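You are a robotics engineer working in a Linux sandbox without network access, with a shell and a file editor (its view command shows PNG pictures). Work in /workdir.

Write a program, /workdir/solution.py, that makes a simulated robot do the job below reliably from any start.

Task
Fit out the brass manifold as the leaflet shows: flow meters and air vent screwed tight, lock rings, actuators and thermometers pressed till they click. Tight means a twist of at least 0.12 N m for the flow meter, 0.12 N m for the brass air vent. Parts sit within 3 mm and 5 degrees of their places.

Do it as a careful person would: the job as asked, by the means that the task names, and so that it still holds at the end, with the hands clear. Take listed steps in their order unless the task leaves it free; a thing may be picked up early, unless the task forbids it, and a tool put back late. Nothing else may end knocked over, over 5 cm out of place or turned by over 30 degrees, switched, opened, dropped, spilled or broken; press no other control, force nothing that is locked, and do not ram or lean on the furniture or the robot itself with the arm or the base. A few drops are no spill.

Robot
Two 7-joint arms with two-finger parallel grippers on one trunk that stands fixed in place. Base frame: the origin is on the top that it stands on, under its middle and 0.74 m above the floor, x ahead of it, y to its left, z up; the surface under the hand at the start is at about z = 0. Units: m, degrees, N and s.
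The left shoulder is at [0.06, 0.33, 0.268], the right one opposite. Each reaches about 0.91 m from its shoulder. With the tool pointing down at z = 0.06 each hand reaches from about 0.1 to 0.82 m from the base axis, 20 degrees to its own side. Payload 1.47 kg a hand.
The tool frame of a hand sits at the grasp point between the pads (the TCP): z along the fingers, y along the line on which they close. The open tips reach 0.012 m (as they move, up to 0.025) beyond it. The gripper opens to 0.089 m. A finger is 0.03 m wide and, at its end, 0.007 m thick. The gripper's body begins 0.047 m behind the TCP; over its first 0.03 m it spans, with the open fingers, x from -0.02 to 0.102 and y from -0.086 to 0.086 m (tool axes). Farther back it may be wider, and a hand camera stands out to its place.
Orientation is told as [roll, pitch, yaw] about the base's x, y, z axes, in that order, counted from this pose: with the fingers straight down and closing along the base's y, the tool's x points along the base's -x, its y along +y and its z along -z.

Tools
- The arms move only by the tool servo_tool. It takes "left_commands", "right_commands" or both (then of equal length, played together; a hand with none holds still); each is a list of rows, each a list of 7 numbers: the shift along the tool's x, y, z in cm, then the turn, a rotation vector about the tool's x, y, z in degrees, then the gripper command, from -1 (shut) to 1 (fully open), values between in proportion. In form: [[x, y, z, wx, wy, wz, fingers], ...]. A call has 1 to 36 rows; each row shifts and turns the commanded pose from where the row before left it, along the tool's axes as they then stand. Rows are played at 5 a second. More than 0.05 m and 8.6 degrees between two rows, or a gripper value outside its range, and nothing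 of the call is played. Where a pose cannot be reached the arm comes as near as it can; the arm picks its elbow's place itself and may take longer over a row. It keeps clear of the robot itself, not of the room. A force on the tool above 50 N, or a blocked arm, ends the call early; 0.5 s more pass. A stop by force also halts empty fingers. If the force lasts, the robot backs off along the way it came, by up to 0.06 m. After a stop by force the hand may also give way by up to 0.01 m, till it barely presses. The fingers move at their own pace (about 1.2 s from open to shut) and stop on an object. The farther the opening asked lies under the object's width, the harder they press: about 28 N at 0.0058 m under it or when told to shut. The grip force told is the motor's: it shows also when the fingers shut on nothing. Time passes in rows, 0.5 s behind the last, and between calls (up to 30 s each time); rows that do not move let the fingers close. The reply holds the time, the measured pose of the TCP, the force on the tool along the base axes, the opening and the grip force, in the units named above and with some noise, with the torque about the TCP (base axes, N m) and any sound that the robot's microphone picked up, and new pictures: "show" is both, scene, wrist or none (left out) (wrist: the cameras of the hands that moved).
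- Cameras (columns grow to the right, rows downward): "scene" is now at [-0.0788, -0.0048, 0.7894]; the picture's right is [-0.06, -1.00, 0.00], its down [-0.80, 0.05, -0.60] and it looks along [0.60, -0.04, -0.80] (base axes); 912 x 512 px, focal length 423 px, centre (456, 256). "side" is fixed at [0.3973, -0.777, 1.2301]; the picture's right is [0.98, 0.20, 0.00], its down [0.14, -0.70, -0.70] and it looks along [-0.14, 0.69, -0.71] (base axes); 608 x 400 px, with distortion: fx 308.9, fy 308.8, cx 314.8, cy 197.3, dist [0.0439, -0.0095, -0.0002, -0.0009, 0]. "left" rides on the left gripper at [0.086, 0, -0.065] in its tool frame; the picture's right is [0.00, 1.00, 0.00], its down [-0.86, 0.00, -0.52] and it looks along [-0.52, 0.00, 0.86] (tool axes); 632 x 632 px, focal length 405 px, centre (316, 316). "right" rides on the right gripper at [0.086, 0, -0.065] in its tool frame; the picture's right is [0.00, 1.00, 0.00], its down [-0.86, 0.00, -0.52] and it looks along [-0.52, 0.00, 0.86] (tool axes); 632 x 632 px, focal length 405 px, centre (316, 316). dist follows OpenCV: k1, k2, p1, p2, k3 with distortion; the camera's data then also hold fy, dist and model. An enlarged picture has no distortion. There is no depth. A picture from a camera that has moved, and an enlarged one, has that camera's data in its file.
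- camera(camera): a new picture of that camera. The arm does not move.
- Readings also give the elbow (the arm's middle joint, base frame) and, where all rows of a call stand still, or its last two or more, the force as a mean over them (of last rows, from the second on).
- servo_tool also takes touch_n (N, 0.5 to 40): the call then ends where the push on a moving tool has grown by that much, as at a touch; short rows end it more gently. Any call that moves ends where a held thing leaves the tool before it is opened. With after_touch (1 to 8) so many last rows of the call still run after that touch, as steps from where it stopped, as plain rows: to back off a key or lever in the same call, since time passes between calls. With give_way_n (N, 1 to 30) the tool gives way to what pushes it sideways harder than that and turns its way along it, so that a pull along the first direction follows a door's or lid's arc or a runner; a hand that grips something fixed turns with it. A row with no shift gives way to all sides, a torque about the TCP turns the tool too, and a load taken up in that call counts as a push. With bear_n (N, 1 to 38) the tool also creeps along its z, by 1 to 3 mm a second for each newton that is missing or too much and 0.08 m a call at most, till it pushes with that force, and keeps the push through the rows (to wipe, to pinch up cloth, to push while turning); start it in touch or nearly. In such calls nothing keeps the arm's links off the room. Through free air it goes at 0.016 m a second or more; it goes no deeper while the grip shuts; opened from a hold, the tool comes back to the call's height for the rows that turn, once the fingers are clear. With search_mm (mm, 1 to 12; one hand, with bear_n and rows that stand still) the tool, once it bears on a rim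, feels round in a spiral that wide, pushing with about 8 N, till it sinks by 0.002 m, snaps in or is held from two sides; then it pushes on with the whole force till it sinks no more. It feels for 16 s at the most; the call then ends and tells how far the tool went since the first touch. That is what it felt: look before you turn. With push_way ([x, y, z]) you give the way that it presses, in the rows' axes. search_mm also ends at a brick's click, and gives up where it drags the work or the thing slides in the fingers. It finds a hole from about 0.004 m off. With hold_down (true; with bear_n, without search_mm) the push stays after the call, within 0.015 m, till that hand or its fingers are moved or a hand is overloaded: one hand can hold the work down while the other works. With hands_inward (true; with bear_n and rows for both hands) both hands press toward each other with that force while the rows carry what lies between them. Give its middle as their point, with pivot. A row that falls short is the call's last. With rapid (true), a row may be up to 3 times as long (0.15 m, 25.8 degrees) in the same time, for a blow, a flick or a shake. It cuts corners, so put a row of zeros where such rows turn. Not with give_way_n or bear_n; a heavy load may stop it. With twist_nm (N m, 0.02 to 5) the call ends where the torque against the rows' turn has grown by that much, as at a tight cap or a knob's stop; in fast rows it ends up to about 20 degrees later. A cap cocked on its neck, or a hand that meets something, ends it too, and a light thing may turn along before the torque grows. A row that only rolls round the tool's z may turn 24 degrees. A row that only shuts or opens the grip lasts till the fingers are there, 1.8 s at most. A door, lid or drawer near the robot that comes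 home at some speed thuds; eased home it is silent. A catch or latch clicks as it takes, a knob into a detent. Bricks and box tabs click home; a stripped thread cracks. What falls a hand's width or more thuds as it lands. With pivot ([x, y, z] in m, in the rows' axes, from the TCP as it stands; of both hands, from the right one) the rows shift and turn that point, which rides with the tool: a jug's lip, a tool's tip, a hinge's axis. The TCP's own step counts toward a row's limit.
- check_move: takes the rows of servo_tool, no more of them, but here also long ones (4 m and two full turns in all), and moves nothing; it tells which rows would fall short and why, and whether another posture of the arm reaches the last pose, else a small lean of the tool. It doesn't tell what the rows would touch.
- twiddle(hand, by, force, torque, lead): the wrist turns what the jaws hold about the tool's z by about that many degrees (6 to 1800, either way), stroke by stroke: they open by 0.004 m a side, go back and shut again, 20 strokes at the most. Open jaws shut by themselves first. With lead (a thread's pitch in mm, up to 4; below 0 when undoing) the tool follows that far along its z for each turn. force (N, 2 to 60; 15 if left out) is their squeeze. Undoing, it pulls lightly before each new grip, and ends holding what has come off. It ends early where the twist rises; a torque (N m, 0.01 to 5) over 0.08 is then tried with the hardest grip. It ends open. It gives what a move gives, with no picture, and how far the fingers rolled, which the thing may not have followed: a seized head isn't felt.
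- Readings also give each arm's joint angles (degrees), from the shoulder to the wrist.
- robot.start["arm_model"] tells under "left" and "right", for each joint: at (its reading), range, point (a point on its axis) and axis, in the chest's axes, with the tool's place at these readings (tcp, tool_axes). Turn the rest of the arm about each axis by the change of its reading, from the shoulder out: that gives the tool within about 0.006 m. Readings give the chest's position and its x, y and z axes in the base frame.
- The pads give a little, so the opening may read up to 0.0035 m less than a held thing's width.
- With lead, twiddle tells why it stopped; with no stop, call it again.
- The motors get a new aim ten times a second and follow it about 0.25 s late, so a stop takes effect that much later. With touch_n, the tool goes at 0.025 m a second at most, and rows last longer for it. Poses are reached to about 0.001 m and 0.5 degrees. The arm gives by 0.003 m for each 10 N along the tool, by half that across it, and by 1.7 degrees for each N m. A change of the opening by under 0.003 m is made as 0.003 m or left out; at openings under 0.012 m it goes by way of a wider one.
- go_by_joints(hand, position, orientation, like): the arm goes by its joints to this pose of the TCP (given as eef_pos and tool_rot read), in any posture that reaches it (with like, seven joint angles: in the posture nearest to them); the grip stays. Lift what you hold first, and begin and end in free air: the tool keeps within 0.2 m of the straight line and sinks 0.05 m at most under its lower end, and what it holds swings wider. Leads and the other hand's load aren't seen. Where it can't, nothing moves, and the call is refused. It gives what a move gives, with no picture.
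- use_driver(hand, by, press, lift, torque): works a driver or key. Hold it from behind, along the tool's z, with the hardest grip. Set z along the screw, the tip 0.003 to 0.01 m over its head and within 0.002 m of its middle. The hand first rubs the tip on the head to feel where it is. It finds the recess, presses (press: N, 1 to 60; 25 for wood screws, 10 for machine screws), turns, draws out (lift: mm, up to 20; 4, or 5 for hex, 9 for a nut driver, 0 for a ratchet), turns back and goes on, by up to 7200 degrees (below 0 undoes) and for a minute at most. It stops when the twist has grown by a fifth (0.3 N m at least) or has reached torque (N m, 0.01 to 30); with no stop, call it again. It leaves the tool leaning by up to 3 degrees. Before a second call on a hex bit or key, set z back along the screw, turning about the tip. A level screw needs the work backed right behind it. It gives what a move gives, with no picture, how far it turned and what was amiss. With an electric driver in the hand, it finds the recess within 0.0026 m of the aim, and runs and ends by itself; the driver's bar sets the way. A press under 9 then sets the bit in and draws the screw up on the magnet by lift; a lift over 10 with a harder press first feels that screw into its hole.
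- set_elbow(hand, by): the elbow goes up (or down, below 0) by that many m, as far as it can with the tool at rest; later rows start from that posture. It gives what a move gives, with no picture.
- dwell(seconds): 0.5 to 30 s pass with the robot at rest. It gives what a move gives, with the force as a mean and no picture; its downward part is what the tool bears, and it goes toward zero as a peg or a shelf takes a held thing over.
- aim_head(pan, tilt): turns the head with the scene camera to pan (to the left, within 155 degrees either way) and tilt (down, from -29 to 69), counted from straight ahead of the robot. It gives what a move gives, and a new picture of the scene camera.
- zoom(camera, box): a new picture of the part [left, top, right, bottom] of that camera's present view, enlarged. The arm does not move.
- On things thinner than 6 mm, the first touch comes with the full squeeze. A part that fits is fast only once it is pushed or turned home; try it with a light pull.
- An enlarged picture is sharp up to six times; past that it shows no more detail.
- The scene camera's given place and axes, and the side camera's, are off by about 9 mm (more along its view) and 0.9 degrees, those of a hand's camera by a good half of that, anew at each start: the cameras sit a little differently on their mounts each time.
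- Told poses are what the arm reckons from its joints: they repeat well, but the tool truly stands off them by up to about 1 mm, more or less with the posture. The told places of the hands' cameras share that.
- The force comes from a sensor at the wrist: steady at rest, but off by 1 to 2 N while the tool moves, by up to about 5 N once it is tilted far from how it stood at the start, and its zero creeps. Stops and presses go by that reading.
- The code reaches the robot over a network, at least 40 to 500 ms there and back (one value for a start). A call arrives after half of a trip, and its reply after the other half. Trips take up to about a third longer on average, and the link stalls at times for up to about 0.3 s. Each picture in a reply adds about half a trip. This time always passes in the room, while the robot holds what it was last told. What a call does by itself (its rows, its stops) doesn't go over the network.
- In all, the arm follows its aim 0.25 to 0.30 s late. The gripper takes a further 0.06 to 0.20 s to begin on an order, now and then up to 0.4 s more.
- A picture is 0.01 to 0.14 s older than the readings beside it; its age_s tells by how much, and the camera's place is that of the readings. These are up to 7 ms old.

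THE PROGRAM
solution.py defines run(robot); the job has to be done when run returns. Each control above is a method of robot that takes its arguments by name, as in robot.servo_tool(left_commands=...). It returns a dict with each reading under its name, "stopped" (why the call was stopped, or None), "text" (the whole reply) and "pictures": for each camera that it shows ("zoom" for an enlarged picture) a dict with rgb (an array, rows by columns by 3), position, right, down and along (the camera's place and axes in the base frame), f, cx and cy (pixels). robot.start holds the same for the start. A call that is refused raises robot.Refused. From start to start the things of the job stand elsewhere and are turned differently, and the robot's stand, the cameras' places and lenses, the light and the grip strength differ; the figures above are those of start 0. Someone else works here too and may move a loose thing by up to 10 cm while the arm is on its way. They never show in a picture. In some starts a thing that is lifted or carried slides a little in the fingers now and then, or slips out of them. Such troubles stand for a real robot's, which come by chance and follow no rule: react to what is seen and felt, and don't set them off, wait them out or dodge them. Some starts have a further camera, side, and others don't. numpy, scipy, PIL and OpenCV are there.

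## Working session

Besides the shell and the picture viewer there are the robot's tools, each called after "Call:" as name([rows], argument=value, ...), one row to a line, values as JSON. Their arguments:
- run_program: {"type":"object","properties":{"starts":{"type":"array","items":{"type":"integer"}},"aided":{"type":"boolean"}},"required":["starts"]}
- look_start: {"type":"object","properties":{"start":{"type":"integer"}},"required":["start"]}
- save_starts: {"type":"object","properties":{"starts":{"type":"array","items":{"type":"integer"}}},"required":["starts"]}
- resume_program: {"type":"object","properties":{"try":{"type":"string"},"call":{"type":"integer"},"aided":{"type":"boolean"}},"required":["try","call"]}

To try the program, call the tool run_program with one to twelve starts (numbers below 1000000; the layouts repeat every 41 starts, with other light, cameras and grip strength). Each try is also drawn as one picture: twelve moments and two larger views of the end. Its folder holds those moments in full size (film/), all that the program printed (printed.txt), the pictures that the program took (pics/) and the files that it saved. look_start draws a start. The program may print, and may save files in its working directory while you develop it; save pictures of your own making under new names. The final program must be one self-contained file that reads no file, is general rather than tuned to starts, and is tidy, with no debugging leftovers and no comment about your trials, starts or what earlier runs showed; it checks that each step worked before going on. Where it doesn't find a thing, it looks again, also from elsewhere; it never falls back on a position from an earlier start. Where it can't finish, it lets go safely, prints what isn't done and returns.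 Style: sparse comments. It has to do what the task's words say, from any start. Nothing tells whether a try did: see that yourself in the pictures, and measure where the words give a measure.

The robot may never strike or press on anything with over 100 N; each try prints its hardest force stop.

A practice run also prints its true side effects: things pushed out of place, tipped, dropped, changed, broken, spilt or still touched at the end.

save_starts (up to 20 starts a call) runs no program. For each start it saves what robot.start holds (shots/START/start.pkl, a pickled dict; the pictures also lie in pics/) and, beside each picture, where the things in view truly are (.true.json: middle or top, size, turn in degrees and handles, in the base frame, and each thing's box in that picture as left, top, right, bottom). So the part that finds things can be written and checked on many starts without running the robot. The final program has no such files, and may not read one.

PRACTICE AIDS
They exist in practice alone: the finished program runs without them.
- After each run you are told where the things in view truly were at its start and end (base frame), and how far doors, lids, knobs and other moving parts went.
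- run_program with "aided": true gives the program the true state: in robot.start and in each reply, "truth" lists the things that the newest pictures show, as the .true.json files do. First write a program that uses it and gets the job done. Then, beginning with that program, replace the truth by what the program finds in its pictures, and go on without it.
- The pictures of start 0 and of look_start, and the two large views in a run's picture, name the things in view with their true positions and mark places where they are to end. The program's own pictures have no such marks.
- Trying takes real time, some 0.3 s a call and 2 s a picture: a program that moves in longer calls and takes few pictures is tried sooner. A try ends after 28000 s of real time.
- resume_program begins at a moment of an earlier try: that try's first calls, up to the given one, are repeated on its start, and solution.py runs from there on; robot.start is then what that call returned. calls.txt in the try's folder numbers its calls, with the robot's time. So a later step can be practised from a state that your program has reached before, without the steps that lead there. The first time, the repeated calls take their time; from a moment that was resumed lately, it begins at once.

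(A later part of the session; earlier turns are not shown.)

```bash
cd /workdir && wc -l src/*.py dev/*.py && cat src/a_geom.py src/b_kit.py
```

```text
   225 src/a_geom.py
    93 src/b_kit.py
   177 src/c_view.py
   181 src/d_world.py
   362 src/e_arm.py
   352 src/f_job.py
    62 dev/ba1.py
    48 dev/base.py
    27 dev/e1.py
    58 dev/e2.py
    69 dev/e3.py
    45 dev/e4.py
    34 dev/fit.py
    93 dev/geo1.py
    25 dev/geo2.py
    18 dev/geo3.py
    30 dev/kin.py
    16 dev/lib.py
     6 dev/overlay.py
    26 dev/p1.py
    17 dev/p2.py
    14 dev/rec.py
    10 dev/sheet.py
     5 dev/t2.py
    17 dev/t3.py
    23 dev/t4.py
    24 dev/tri.py
    27 dev/v1.py
    60 dev/v2.py
   102 dev/z_dev.py
  2246 total
"""Fits out the brass manifold: flow meters, lock rings, air vent, actuators and thermometers."""
import contextlib
import functools
import itertools

import cv2
import numpy as np
from scipy.spatial.transform import Rotation

HANDS = ('left', 'right')
UP = np.array([0.0, 0.0, 1.0])
STILL = np.zeros(6)
DOWNWARD = np.diag([-1.0, 1.0, -1.0])
PAINTS = ('red', 'blue', 'white', 'black', 'brass')


# ---------------------------------------------------------------- geometry

def unit(v):
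    return v / np.maximum(np.linalg.norm(v, axis=-1, keepdims=True), 1e-9)


def turn(vector):
    return cv2.Rodrigues(np.array(vector, float))[0]


def turn_of(matrix):
    return Rotation.from_matrix(matrix).as_rotvec()


def wrap(angle):
    return (angle + np.pi) % (2 * np.pi) - np.pi


def bearing(v):
    return np.arctan2(v[1], v[0])


def angle_between(a, b):
    return np.degrees(np.arccos(np.clip(unit(a) @ unit(b), -1, 1)))


def swing_onto(a, b):
    """The least turn that takes direction a to direction b."""
    return turn(unit(np.cross(a, b)) * np.radians(angle_between(a, b)))


def grid(*spans):
    """All combinations of steps over the given (half width, step) spans."""
    ticks = [np.arange(-round(half / step), round(half / step) + 1) * step for half, step in spans]
    return np.stack(np.meshgrid(*ticks), -1).reshape(-1, len(spans))


class Frame:
    def __init__(self, p=(0, 0, 0), R=np.eye(3)):
        self.p, self.R = np.array(p, float), np.array(R, float)

    def __call__(self, points):
        return np.asarray(points) @ self.R.T + self.p

    def __mul__(self, other):
        return Frame(self(other.p), self.R @ other.R)

    def local(self, points):
        return (np.asarray(points) - self.p) @ self.R

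    def inverse(self):
        return Frame(-self.p @ self.R, self.R.T)

    def shifted(self, by):
        return Frame(self.p + by, self.R)

    def nudged(self, x, pivot=None):
        """Turned by x[3:6] about the pivot or its origin, then shifted by x[:3], all in the outer axes."""
        pivot, R = self.p if pivot is None else pivot, turn(x[3:6])
        return Frame(pivot + R @ (self.p - pivot) + x[:3], R @ self.R)

    @property
    def axis(self):
        return self.R[:, 2]

    @property
    def tilt(self):
        return angle_between(self.axis, UP)


class Box:
    def __init__(self, xs, ys, zs):
        self.lo, self.hi = np.sort(np.array([xs, ys, zs], float)).T / 1000
        self.middle = (self.lo + self.hi) / 2
        self.size = np.linalg.norm(self.hi - self.middle)

    def distance(self, points):
        d = np.abs(points - self.middle) - (self.hi - self.middle)
        return np.linalg.norm(np.maximum(d, 0), axis=-1) + np.minimum(d.max(-1), 0)

    def shell(self, step):
        ticks = [np.linspace(a, b, int((b - a) / step) + 2) for a, b in zip(self.lo, self.hi)]
        points = np.stack(np.meshgrid(*ticks), -1).reshape(-1, 3)
        return points[self.distance(points) > -1e-6]


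class Label:
    """A flat rectangle."""

    def __init__(self, length, width):
        self.half = np.array([length, width, 0]) / 2000

    def outline(self, eye):
        points, tangents = [], []
        for along, side in itertools.product((0, 1), (-1, 1)):
            way, across = np.eye(3)[along], np.eye(3)[1 - along]
            steps = np.arange(0.002 - self.half[along], self.half[along] - 0.001, 0.0015)
            points.append(side * across * self.half + np.outer(steps, way))
            tangents.append(np.tile(way, (len(steps), 1)))
        return np.vstack(points), np.vstack(tangents)


class Group:
    """Several (shape, frame) members that are looked for as one."""

    def __init__(self, members):
        self.members = members

    def outline(self, eye):
        lines = [(frame, *shape.outline(frame.local(eye))) for shape, frame in self.members]
        return np.vstack([frame(p) for frame, p, _ in lines]), np.vstack([t @ frame.R.T for frame, _, t in lines])

    def patches(self, eye):
        return np.zeros((0, 3)), np.zeros(0, int)


class Lathe:
    """A round body. Rows are (z, radius, paint up to the next row) in mm, from the foot round to the top."""

    def __init__(self, *rows, soft=()):
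        self.profile = np.array([row[:2] for row in rows], float) / 1000
        self.paint = [PAINTS.index(row[2]) if row[2] else -1 for row in rows[:-1]]
        self.soft = soft
        self.height, self.radius = self.profile.max(0)
        self.middle = UP * (self.height + self.profile[:, 0].min()) / 2
        self.size = np.hypot(self.height - self.middle[2], self.radius)
        self.surface = self.skin(0.003)
        self.hull = np.vstack([self.surface[0]] + [r * spokes(24) + z * UP for z, r in self.profile])

    def distance(self, points):
        z, r = points[..., 2], np.hypot(points[..., 0], points[..., 1])
        nearest, inside = np.inf, False
        for (z0, r0), (z1, r1) in zip(self.profile, self.profile[1:]):
            t = np.clip(((z - z0) * (z1 - z0) + (r - r0) * (r1 - r0)) / ((z1 - z0) ** 2 + (r1 - r0) ** 2), 0, 1)
            nearest = np.minimum(nearest, np.hypot(z - z0 - t * (z1 - z0), r - r0 - t * (r1 - r0)))
            if z0 != z1:
                inside = inside ^ (((z > z0) != (z > z1)) & (r < r0 + t * (r1 - r0)))
        return np.where(inside, -nearest, nearest)

    def skin(self, step):
        """Points on the surface, their normals and their paints."""
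        points, normals, paints = [], [], []
        for a, b, paint in zip(self.profile, self.profile[1:], self.paint):
            n = max(1, round(np.linalg.norm(b - a) / step))
            dz, dr = unit(b - a)
            for z, r in a + np.outer((np.arange(n) + 0.5) / n, b - a):
                out = spokes(max(6, round(2 * np.pi * r / step)))
                points.append(r * out + z * UP)
                normals.append(dz * out - dr * UP)
                paints += [paint] * len(out)
        return np.vstack(points), np.vstack(normals), np.array(paints)

    def patches(self, eye):
        """Painted points that face the eye, and their paints."""
        points, normals, paints = self.surface
        keep = (np.sum(normals * unit(eye - points), 1) > 0.3) & (paints >= 0)
        keep[keep] = self.shows(points[keep], eye)
        return points[keep], paints[keep]

    def shows(self, points, eye):
        steps = np.r_[0.0015, 0.003:2 * self.size:0.003]
        rays = points[:, None] + steps[:, None] * unit(eye - points)[:, None]
        return self.distance(rays).min(1) > -0.0003

    def outline(self, eye, step=0.002):
        """Points and tangents of the rims and silhouette lines that show from the eye."""
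        points, tangents = [], []
        slopes = np.diff(self.profile, axis=0)
        for i, (z, r) in enumerate(self.profile[:-1]):
            out = spokes(max(16, round(2 * np.pi * r / step)))
            if i in self.soft or r == 0:
                facing = [dz * (out @ eye - r) - dr * (eye[2] - z) > 0 for dz, dr in slopes[[max(i - 1, 0), i]]]
                out = out[facing[0] != facing[1]]
            points.append(r * out + z * UP)
            tangents.append(out[:, [1, 0, 2]] * [-1, 1, 0])
        away = max(np.hypot(*eye[:2]), 1e-6)
        for (z0, r0), (z1, r1) in zip(self.profile, self.profile[1:]):
            if z1 - z0 < 0.0015:
                continue
            cosine = (r0 + (r1 - r0) / (z1 - z0) * (eye[2] - z0)) / away
            n = max(1, round((z1 - z0) / step))
            for side in (-1, 1) if abs(cosine) < 0.9 else ():
                a = bearing(eye) + side * np.arccos(cosine)
                out = np.array([np.cos(a), np.sin(a), 0])
                line = (r1 - r0) * out + (z1 - z0) * UP
                points.append(r0 * out + z0 * UP + np.outer((np.arange(n) + 0.5) / n, line))
                tangents.append(np.tile(unit(line), (n, 1)))
        points, tangents = np.vstack(points), np.vstack(tangents)
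        keep = self.shows(points, eye)
        return points[keep], tangents[keep]


def spokes(n):
    a = (np.arange(n) + 0.5) * 2 * np.pi / n
    return np.stack([np.cos(a), np.sin(a), 0 * a], 1)


def gap(points, solids, limit=0.03):
    """Distance from each point to the nearest of the (shape, frame) solids, up to the limit."""
    flat = points.reshape(-1, 3)
    best = np.full(len(flat), float(limit))
    for shape, frame in solids:
        d = flat - frame(shape.middle)
        near = np.flatnonzero(np.einsum('ij,ij->i', d, d) < (shape.size + limit) ** 2)
        if len(near):
            best[near] = np.minimum(best[near], shape.distance(frame.local(flat[near])))
    return best.reshape(points.shape[:-1])


# ---------------------------------------------------------------- the kit, in mm and in the axes of its board

def at(x, y, z):
    return Frame(np.array([x, y, z]) / 1000)


class Kind:
    """A sort of part. Heights on it are counted from its foot."""

    def __init__(self, name, shape, paint, clarity, grip, seat, crown=None, racked=None, lies=()):
        self.name, self.shape, self.paint = name, shape, PAINTS.index(paint)
        self.clarity = clarity  # the score of a good match in a picture
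        self.width, self.pinch, *self.band = np.array(grip) / 1000
        self.entry, self.rest, self.home = np.array(seat) / 1000  # the foot meets the seat, rests in it, is fast
        self.screwed = crown is None
        self.crown = crown and np.array(crown) / 1000  # opening and height at which finger tips press it down
        self.racked = racked and racked / 1000
        self.lies = lies  # rises of its axis, in degrees, at which it stays put on a floor


def thermometer(paint):
    shape = Lathe((0, 0, ''), (0, 3.8, ''), (18, 3.8, paint), (18, 18.6, paint), (20, 20.3, paint), (31.4, 20.4, paint),
                  (32.3, 18.8, paint), (32.5, 17.1, 'white'), (32.5, 0, ''), soft=(2, 3, 4, 5, 6))
    return Kind(paint + ' thermometer', shape, paint, 0.82, grip=(40.8, 26, 20, 31.4), seat=(109, 104, 91), crown=(26, 32.5),
                racked=20, lies=(47, 0, -90))


METER = Kind('flow meter',
             Lathe((0, 0, 'brass'), (0, 7.5, 'brass'), (11.5, 7.5, 'black'), (11.5, 12.6, 'black'), (27.2, 12.6, 'black'),
                   (27.5, 8.2, 'white'), (60.9, 8.2, 'red'), (63.4, 8.1, 'white'), (65.7, 8, 'white'), (69.3, 5, 'white'),
                   (69.3, 0, ''), soft=(8,)),
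             'white', 0.62, grip=(25.6, 25, 11.5, 27.2), seat=(101.5, 97.5, 90.3), racked=15, lies=(90, -3))
RING = Kind('lock ring',
            Lathe((0, 9.3, 'red'), (0, 13.4, 'red'), (13.2, 13.4, 'red'), (14, 12.6, 'red'), (14, 8.6, 'red'), (0, 9.3, ''),
                  soft=(2, 3)),
            'red', 0.76, grip=(26.8, 8.5, 0, 13.2), seat=(160, 119, 117.3), crown=(18, 14), lies=(90, 0))
VENT = Kind('air vent',
            Lathe((0, 0, 'brass'), (0, 7.5, 'brass'), (11.5, 7.5, 'brass'), (11.5, 11, 'brass'), (17.8, 11, 'brass'),
                  (17.8, 17.4, 'brass'), (44, 17.4, 'brass'), (46, 18.8, 'brass'), (51, 18.6, 'brass'), (53, 17.3, 'brass'),
                  (53.2, 4.7, 'black'), (62.8, 4.7, 'black'), (62.8, 0, ''), soft=(2, 3, 4, 6, 7, 8, 9)),
            'brass', 0.55, grip=(37.6, 33, 18, 51), seat=(101.5, 95.5, 90.3), racked=15, lies=(90, 2))
ACTUATOR = Kind('actuator',
                Lathe((0, 0, ''), (0, 20.7, ''), (14.2, 21.5, 'white'), (44.6, 21.4, 'white'), (48.3, 19, 'white'),
                      (50.8, 10, 'blue'), (53.9, 10, 'blue'), (53.9, 0, ''), soft=(3, 4)),
                'white', 0.77, grip=(42.8, 28, 14, 44.6), seat=(107.5, 96, 94), crown=(24, 50.5), lies=(90, 0, -90))
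RED_THERMOMETER, BLUE_THERMOMETER = thermometer('red'), thermometer('blue')
KINDS = (METER, RING, VENT, ACTUATOR, RED_THERMOMETER, BLUE_THERMOMETER)

FLOW, RETURN, LOOPS, VENT_PORT, WELLS = -55, 55, (-50, 0, 50), 116, -116
LEAFLET = ([(METER, FLOW, y) for y in LOOPS[::-1]] + [(RING, FLOW, y) for y in LOOPS[::-1]] + [(VENT, FLOW, VENT_PORT)]
           + [(ACTUATOR, RETURN, y) for y in LOOPS] + [(RED_THERMOMETER, FLOW, WELLS), (BLUE_THERMOMETER, RETURN, WELLS)])

PORT = Lathe((-12, 15, ''), (0, 15, ''), (0, 8.3, ''), (-12, 8.3, ''), soft=(0,))
VALVE = Lathe((-18, 14, ''), (-3.3, 14, ''), (0, 11.5, ''), (0, 0, ''), soft=(0,))
WELL = Lathe((-20, 11, ''), (0, 11, ''), (0, 4.5, ''), (-20, 4.5, ''), soft=(0,))
SEATS = ([(PORT, at(FLOW, y, 101.4)) for y in LOOPS + (VENT_PORT,)] + [(VALVE, at(RETURN, y, 107.5)) for y in LOOPS]
         + [(WELL, at(x, WELLS, 109.1)) for x in (FLOW, RETURN)])
LABELS = [(Label(26, 16), at(x, -90, 89.5)) for x in (FLOW, RETURN)]

TABLE = Box((-600, 300), (-600, 600), (-40, 0))
BOARD = Box((-140, 140), (-380, 380), (0, 12))
PLATE = Box((-95, 95), (-155, 155), (0, 16))
GROUND = [TABLE, BOARD, PLATE]
RACKS = [Box((-110, 110), (-250, -210), (0, 26)), Box((-30, 90), (295, 335), (0, 38))]
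BARS = [Box((x - 17, x + 17), (-135, 145), (55, 89)) for x in (FLOW, RETURN)]
FITTINGS = ([Box((x - 20, x + 20), (-162, -135), (52, 92)) for x in (FLOW, RETURN)]
            + [Box((x - 12, x + 12), (-62, 62), (16, 55)) for x in (FLOW, RETURN)]
            + [Box((-90, 90), (y - 11, y + 11), (16, 55)) for y in (-85, 85)])
FIXTURES = [(box, Frame()) for box in GROUND + RACKS + BARS + FITTINGS] + SEATS


class LeafletZone:
    """The room on the robot's side of the board that the leaning leaflet may take up."""
    middle, size = np.array([-0.3, 0, 0.13]), 0.42

    @staticmethod
    def distance(points):
        x, y, z = np.moveaxis(points, -1, 0)
        return np.max([(x + 0.15 + 0.6 * z) / 1.17, z - 0.27, np.abs(y) - 0.35, -0.47 - x], axis=0)


def floor_under(point):
    return max(box.hi[2] for box in GROUND if box is TABLE or box.distance(point * [1, 1, 0] + 0.001 * UP) < 0)


def resting(kind, spot, rise, step=15):
    """A part on the floor, its middle over the spot and its axis rising by so many degrees, headed every way in turn."""
    for heading in range(0, 360, step if abs(rise) < 90 else 360):
        R = turn(UP * np.radians(heading)) @ turn([0, np.radians(90 - rise), 0])
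        lowest = (kind.shape.hull @ R[2]).min()
        yield Frame((spot - R @ kind.shape.middle) * [1, 1, 0] + UP * (floor_under(spot) - lowest), R)
```

```bash
cd /workdir && cat src/c_view.py src/d_world.py
```

```text
# ---------------------------------------------------------------- pictures

def soft_step(x):
    return 1 / (1 + np.exp(-np.clip(x, -30, 30)))


class View:
    """A hand camera's picture, the camera's frame, and the (shape, frame) solids of the hand in the camera's axes."""

    def __init__(self, picture, camera, hand):
        self.rgb, self.camera, self.hand = picture['rgb'], camera, hand
        self.focal, self.centre = picture['f'], np.array([picture['cx'], picture['cy']]) - 0.5
        self.image = cv2.GaussianBlur(self.rgb.astype('f4'), (0, 0), 0.7)
        self.size = np.array(self.rgb.shape[1::-1])
        self.edge_maps, self.paints = {}, None

    def lens(self, points):
        return self.centre + self.focal * points[..., :2] / np.maximum(points[..., 2:], 1e-3)

    def pixels(self, points):
        return self.lens(self.camera.local(points))

    def on_level(self, pixels, z):
        rays = np.c_[(pixels - self.centre) / self.focal, np.ones(len(pixels))] @ self.camera.R.T
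        return self.camera.p + rays * (z - self.camera.p[2]) / np.minimum(rays[:, 2:], -1e-3)

    def shows(self, points, solids, camera=None):
        camera = camera or self.camera
        uv = self.lens(camera.local(points))
        keep = np.all((uv > 4) & (uv < self.size - 5), -1)
        if keep.any():
            ways = camera.p - points[keep]
            steps = np.arange(0.002, np.clip(np.linalg.norm(ways, axis=1).max() - 0.03, 0.01, 0.5), 0.004)
            rays = points[keep][:, None] + steps[:, None] * unit(ways)[:, None]
            solids = [solid for solid in solids if solid[0] not in GROUND]
            keep[keep] = gap(rays, solids + [(s, camera * f) for s, f in self.hand], 0).min(1) > -0.0004
        return keep

    def sample(self, image, uv, *layer):
        u, v = np.moveaxis(np.clip(np.rint(uv), 0, self.size - 1).astype(int), -1, 0)
        return image[(v, u, *layer)]

    def tints(self):
        """Brightness, redness and blueness, as logarithms."""
        r, g, b = cv2.split(np.log(self.image + 8))
        return np.dstack([(r + g + b) / 3, r - g, b - g])

    def sort_paints(self, wood):
        light, redness, blueness = cv2.split(self.tints() - np.float32(wood))
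        red = soft_step((redness - 0.3) / 0.05) * soft_step((blueness + 0.22) / 0.04)
        blue = soft_step((blueness - redness - 0.65) / 0.08)
        plain = (1 - red) * (1 - blue)
        white = plain * soft_step((blueness - redness - 0.13) / 0.03) * soft_step((light + 0.65) / 0.1)
        black = plain * soft_step((-0.75 - light) / 0.1)
        brass = plain * soft_step((-0.1 - blueness) / 0.04)
        self.paints = np.dstack([red, blue, white, black, brass])

    def edge_map(self, spread):
        """For eight directions, how plainly an edge runs across that direction near each pixel."""
        if spread not in self.edge_maps:
            image = cv2.GaussianBlur(np.log(self.image + 20), (0, 0), 0.7)
            gx, gy = (cv2.Sobel(image, -1, *d, scale=1 / 8) for d in ((1, 0), (0, 1)))
            xx, xy, yy = (cv2.transform(g, np.ones((1, 3), 'f4')) for g in (gx * gx, gx * gy, gy * gy))
            layers = []
            for a in np.arange(8) * np.pi / 4:
                lead = (xx - yy) * float(np.cos(a)) + xy * float(2 * np.sin(a))
                power = np.maximum(2 * lead - (xx + yy), 0)
                layer = cv2.dilate(power / (power + 0.05 ** 2), np.ones((2 * spread - 1,) * 2))
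                layers.append(cv2.GaussianBlur(layer, (0, 0), spread))
            self.edge_maps[spread] = np.dstack(layers)
        return self.edge_maps[spread]

    def edges_near(self, uv, normals, reach):
        """Offset along each normal to the strongest edge nearby, and a weight for it."""
        t = np.arange(-reach - 1, reach + 1.01, 0.5)
        along = normals[:, ::-1] * [-1, 1]
        profile = 0
        for side in (-1, 0, 1):
            spots = (uv[:, None] + t[:, None] * normals[:, None] + side * along[:, None]).astype('f4')
            profile += cv2.remap(self.image, spots, None, cv2.INTER_LINEAR, borderMode=cv2.BORDER_REPLICATE) / 3
        slope = np.linalg.norm(profile[:, 2:] - profile[:, :-2], axis=2)
        before, here, after, t = slope[:, :-2], slope[:, 1:-1], slope[:, 2:], t[2:-2]
        peaks = np.where((here > before) & (here >= after), here * np.exp(-(t / reach) ** 2), 0)
        best = np.arange(len(uv)), peaks.argmax(1)
        bend = np.minimum(before[best] - 2 * here[best] + after[best], -1e-6)
        contrast = (here[best] / (profile.mean((1, 2)) + 20)) ** 2
        weight = np.where(peaks[best] > 0, contrast / (contrast + 0.08 ** 2), 0)
        return t[best[1]] + np.clip(0.25 * (before[best] - after[best]) / bend, -0.5, 0.5), weight


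class Sighting:
    """A shape in one view, among solids that may hide it. place(x) gives the frames of the camera and the shape."""

    def __init__(self, view, shape, place, solids):
        self.view, self.shape, self.place, self.solids = view, shape, place, solids

    def trace(self, x):
        camera, frame = self.place(x)
        points, tangents = self.shape.outline(frame.local(camera.p))
        patches, paints = self.shape.patches(frame.local(camera.p))
        every = len(patches) // 150 + 1
        patches, paints = patches[::every], paints[::every]
        keep = self.view.shows(frame(np.vstack([points, patches])), self.solids, camera)
        lined, painted = keep[:len(points)], keep[len(points):]
        self.points, self.tangents, self.share = points[lined], tangents[lined], lined.mean()
        self.patches, self.paints = patches[painted], paints[painted]
        return len(self.points) >= 20

    def pixels(self, x, points):
        camera, frame = self.place(x)
        return self.view.lens((camera.inverse() * frame)(points))

    def slopes(self, x, points):
        uv = self.pixels(x, points)
        return uv, np.stack([(self.pixels(x + d, points) - uv) / 1e-5 for d in np.eye(len(x)) * 1e-5], -1)

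    def normals(self, x):
        way = self.pixels(x, self.points + 1e-4 * self.tangents) - self.pixels(x, self.points)
        return unit(way)[:, ::-1] * [1, -1]

    def paint_score(self, uv):
        if not len(self.paints):
            return 1.0
        weights = np.bincount(self.paints)[self.paints] ** -0.5
        return self.view.sample(self.view.paints, uv, self.paints) @ weights / weights.sum()

    def scan(self, x, offsets, spread):
        """The best of x + offsets by the picture's edges and paints, and its score."""
        if not self.trace(x):
            return x, 0.0
        n, normals = len(self.points), self.normals(x)
        layer = np.rint(np.arctan2(normals[:, 1], normals[:, 0]) * 8 / np.pi).astype(int) % 8
        uv, slopes = self.slopes(x, np.vstack([self.points, self.patches]))
        scores = []
        for batch in np.array_split(offsets, len(offsets) // 1000 + 1):
            moved = uv + np.tensordot(batch, slopes, (1, 2))
            edges = self.view.sample(self.view.edge_map(spread), moved[:, :n], layer).mean(-1)
            scores.append(edges * (0.2 + 0.8 * self.paint_score(moved[:, n:])))
        scores = np.concatenate(scores)
        return x + offsets[scores.argmax()], scores.max()

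    def score(self, x):
        """How much of the outline lies on edges, and how well the paints agree."""
        if not self.trace(x):
            return 0.0, 0.0
        offset, weight = self.view.edges_near(self.pixels(x, self.points), self.normals(x), 2.5)
        return np.mean(weight * np.exp(-(offset / 1.6) ** 2)), self.paint_score(self.pixels(x, self.patches))


def refine(sightings, x, sigma, reaches=(4, 3, 2, 2)):
    """Robust least squares on the outlines' edges, with a prior of zero +- sigma on the unknowns."""
    prior = np.diag(1 / np.square(sigma))
    sightings = [sighting for sighting in sightings if sighting.trace(x)]
    for reach in reaches if sightings else ():
        rows, misses = [], []
        for sighting in sightings:
            normals, (uv, slopes) = sighting.normals(x), sighting.slopes(x, sighting.points)
            rows.append(np.einsum('pi,pij->pj', normals, slopes))
            misses.append(sighting.view.edges_near(uv, normals, reach))
        A, (b, weight) = np.vstack(rows), np.hstack(misses)
        step = np.zeros(len(x))
        for scale in np.geomspace(reach, reach / 4, 5):
            B = A.T * weight / (1 + ((b - A @ step) / scale) ** 2) / 2
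            step = np.linalg.solve(B @ A + prior, B @ b - prior @ x)
        x = x + step
    return x


def offsets(x=0, y=0, z=0, rx=0, ry=0, rz=0, step=1, turn_step=1):
    """A grid of nudges, given by half widths and steps in mm and degrees."""
    return grid(*[(half / 1000, step / 1000) for half in (x, y, z)], *[np.radians([half, turn_step]) for half in (rx, ry, rz)])


def spread(mm, degrees):
    return np.r_[np.broadcast_to(mm, 3) / 1000, np.radians(np.broadcast_to(degrees, 3))]


# ---------------------------------------------------------------- what is where

FOUND, STILL_THERE = 0.6, 0.5


class Setback(Exception):
    """A step didn't go as planned; the job looks again and tries anew."""


class Part:
    def __init__(self, kind, frame):
        self.kind, self.frame = kind, frame
        self.state = 'loose'  # or held, lost, seated, fast

    @property
    def middle(self):
        return self.frame(self.kind.shape.middle)


class World:
    def __init__(self):
        self.parts = []
        self.wood = np.array([4.9, 0.19, -0.32])

    def solids(self, without=None):
        placed = [part for part in self.parts if part.state not in ('held', 'lost') and part is not without]
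        return FIXTURES + [(part.kind.shape, part.frame) for part in placed]

    def ceiling(self):
        return max(frame.p[2] + max(0, frame.axis[2] * shape.height) for shape, frame in self.solids() if isinstance(shape, Lathe))

    def of(self, state, kind=None):
        return [part for part in self.parts if part.state == state and kind in (None, part.kind)]

    def balance(self, view):
        """Sorts the view's paints against the colour of the bare board."""
        points = np.c_[grid((0.13, 0.013), (0.37, 0.0185)), np.full(21 * 41, BOARD.hi[2])]
        points = points[PLATE.distance(points) > 0.005]
        points = points[view.shows(points, self.solids())]
        if len(points) > 20:
            self.wood = np.median(view.sample(view.tints(), view.pixels(points)), 0)
        view.sort_paints(self.wood)

    def manifold(self, view, place):
        members = SEATS + LABELS + [(part.kind.shape, part.frame) for part in self.of('fast')]
        return Sighting(view, Group(members), lambda x: (place(x), Frame()), self.solids())

    def align(self, view, wide=False):
        """The shift of the camera at which the manifold fits the picture, or None."""
        sighting = self.manifold(view, lambda x: view.camera.nudged(x, 0.1 * UP))
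        if wide:
            x = sighting.scan(STILL, offsets(18, 18, rz=4, step=2, turn_step=1), 3)[0]
            x = sighting.scan(x, offsets(4, 4, 8, rz=1, step=1, turn_step=0.5), 2)[0]
            x = refine([sighting], x, spread(20, (1, 1, 5)), (5, 4, 3, 2, 2))
        else:
            x = sighting.scan(STILL, offsets(2.5, 2.5, step=0.5), 1)[0]
            x = refine([sighting], x, spread((2, 2, 0.7), 0.02))
        return x if sighting.score(x)[0] > 0.4 and len(sighting.points) > 60 else None

    def guesses(self, view):
        """Frames of the kit that would explain a pair of red and blue patches as the bars' labels."""
        light, redness, blueness = cv2.split(view.tints())
        spots = []
        for mask in ((redness > 0.55) & (blueness > -0.55), blueness - redness > 0.2):
            count, _, stats, centres = cv2.connectedComponentsWithStats(mask.astype('u1'))
            points = view.on_level(centres[1:], LABELS[0][1].p[2])
            area = stats[1:, 4] * (view.camera.local(points)[:, 2] / view.focal) ** 2
            spots.append(points[(area > 1.5e-4) & (area < 7e-4)])
        pairs = [(abs(np.linalg.norm(blue - red) - 0.11), red, blue) for red, blue in itertools.product(*spots)]
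        for miss, red, blue in sorted(pairs, key=lambda pair: pair[0])[:8]:
            if miss < 0.012:
                R = turn(UP * bearing(blue - red))
                yield Frame((red + blue) / 2 - R @ (LABELS[0][1].p + LABELS[1][1].p) / 2, R)

    def sighting(self, view, kind, frame, without=None):
        pivot = frame(kind.shape.middle)
        return Sighting(view, kind.shape, lambda x: (view.camera, frame.nudged(x, pivot)), self.solids(without))

    def match(self, kind, sighting, x, sigma=None):
        """Refines a scanned part; gives its frame and how sure that is, 1 for a good match."""
        if sigma is None:
            frame = sighting.place(x)[1]
            standing = frame.tilt < 3 and min(abs(frame.p[2] - z) for z in (floor_under(frame.p), kind.racked or 0)) < 0.002
            sigma = spread((20, 20, 0.3), 0.3) if standing else spread((20, 20, 3), (6, 6, 15))
        x = refine([sighting], x, sigma)
        edges, paints = sighting.score(x)
        return sighting.place(x)[1], edges * paints / kind.clarity

    def follow(self, view, part):
        """Measures a known part anew. True if it is there, False if not, None if it can't be seen."""
        sighting = self.sighting(view, part.kind, part.frame, part)
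        if not sighting.trace(STILL) or sighting.share < 0.5:
            return None
        frame, sure = self.match(part.kind, sighting, sighting.scan(STILL, offsets(6, 6, step=1), 2)[0])
        if sure > STILL_THERE:
            part.frame = frame
        return bool(sure > STILL_THERE)

    def in_seat(self, view, part, seat, enough=STILL_THERE):
        """Measures the part anew if it shows in the seat, however deep or cocked, and tells whether it does."""
        kind, fits = part.kind, []
        for z in np.linspace(kind.home, min(kind.entry, kind.rest + 0.006), 4):
            sighting = self.sighting(view, kind, Frame(np.r_[seat.p[:2], z]), part)
            x = sighting.scan(STILL, offsets(1, 1, 3, step=0.5), 2)[0]
            fits.append(self.match(kind, sighting, x, spread((0.3, 0.3, 5), (0.7, 0.7, 0.1))))
        if max(sure for _, sure in fits) < FOUND:
            for lean in offsets(rx=15, ry=15, turn_step=7.5):
                sighting = self.sighting(view, kind, seat.nudged(lean), part)
                x = sighting.scan(STILL, offsets(2, 2, 4, 3, 3, turn_step=3), 2)[0]
                fits.append(self.match(kind, sighting, x, spread((1, 1, 5), (4, 4, 0.1))))
        frame, sure = max(fits, key=lambda fit: fit[1])
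        if sure < enough or np.linalg.norm((frame.p - seat.p)[:2]) > 0.005:
            return False
        part.frame = frame
        return True

    def leads(self, view, kind):
        """Places with the kind's paint that nothing known accounts for."""
        mask = (view.paints[..., kind.paint] > 0.5).astype('u1')
        for shape, frame in [(s, view.camera * f) for s, f in view.hand] + self.solids():
            if shape not in GROUND + RACKS:
                points = view.camera.local(frame(shape.hull if isinstance(shape, Lathe) else shape.shell(0.02)))
                points = points[points[:, 2] > 0.02]
                if len(points) > 3:
                    cv2.fillConvexPoly(mask, cv2.convexHull(view.lens(points).astype('i4')), 0)
        v, u = np.nonzero(cv2.erode(mask, np.ones((2, 2))))
        points = view.on_level(np.c_[u, v], BOARD.hi[2] + 0.5 * kind.shape.height)
        points = points[BOARD.distance(points * [1, 1, 0]) < 0.05]
        cells, index = np.unique(np.rint(points[:, :2] / 0.025), axis=0, return_inverse=True)
        area = np.bincount(index.ravel(), (view.camera.local(points)[:, 2] / view.focal) ** 2, len(cells))
        return [np.r_[cell * 0.025, 0] for cell in cells[area > 3e-5]]

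    def postures(self, kind, spot, fallen):
        frames = [frame for rise in kind.lies if fallen == (rise < 90) for frame in resting(kind, spot, rise)]
        if kind.racked and not fallen and min(rack.distance(spot) for rack in RACKS) < 0.02:
            frames.append(Frame(spot + UP * kind.racked))
        return frames

    def search(self, view, kind, fallen):
        """The surest frame at which a part of the kind that isn't yet known shows, or None."""
        tries = []
        for spot in self.leads(view, kind):
            for frame in self.postures(kind, spot, fallen):
                sighting = self.sighting(view, kind, frame)
                tries.append((*sighting.scan(STILL, offsets(20, 20, step=2.5), 3), sighting))
        fits, others = [], [solid for solid in self.solids() if solid[0] not in GROUND + RACKS]
        for x, _, sighting in sorted(tries, key=lambda t: -t[1])[:10]:
            frame, sure = self.match(kind, sighting, sighting.scan(x, offsets(4, 4, rz=9 * fallen, turn_step=3), 2)[0])
            if sure > FOUND and sighting.share > 0.5 and gap(frame(kind.shape.middle)[None], others)[0] > 0.005:
                fits.append((sure, frame))
        return max(fits, key=lambda fit: fit[0])[1] if fits else None

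    def clear_spots(self, part):
        """A few places on the board, apart from each other, with the most room round them."""
        spots = np.c_[grid((0.1, 0.02), (0.34, 0.02)), np.full(11 * 35, BOARD.hi[2] + 0.004)]
        room = gap(spots, [solid for solid in self.solids(part) if solid[0] not in (TABLE, BOARD)], 0.07)
        while room.max() > 0.04:
            spot = spots[room.argmax()]
            room[np.linalg.norm(spots - spot, axis=1) < 0.07] = 0
            yield spot

    def missing(self, kind):
        return sum(step[0] is kind for step in LEAFLET) > sum(part.kind is kind and part.state != 'lost' for part in self.parts)

    def update(self, view, kinds=(), fallen=False):
        """Follows the loose parts, then looks for those that are lost or, of the given kinds, not yet seen."""
        for part in self.of('loose'):
            if self.follow(view, part) is False:
                part.state = 'lost'
        for lying, kind in itertools.product((False, True)[:1 + fallen], KINDS):
            while self.missing(kind) and (kind in kinds or self.of('lost', kind)):
                frame = self.search(view, kind, lying)
                if frame is None:
                    break
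                lost = sorted(self.of('lost', kind), key=lambda part: np.linalg.norm(part.frame.p - frame.p))
                if lost:
                    lost[0].frame, lost[0].state = frame, 'loose'
                else:
                    self.parts.append(Part(kind, frame))
```

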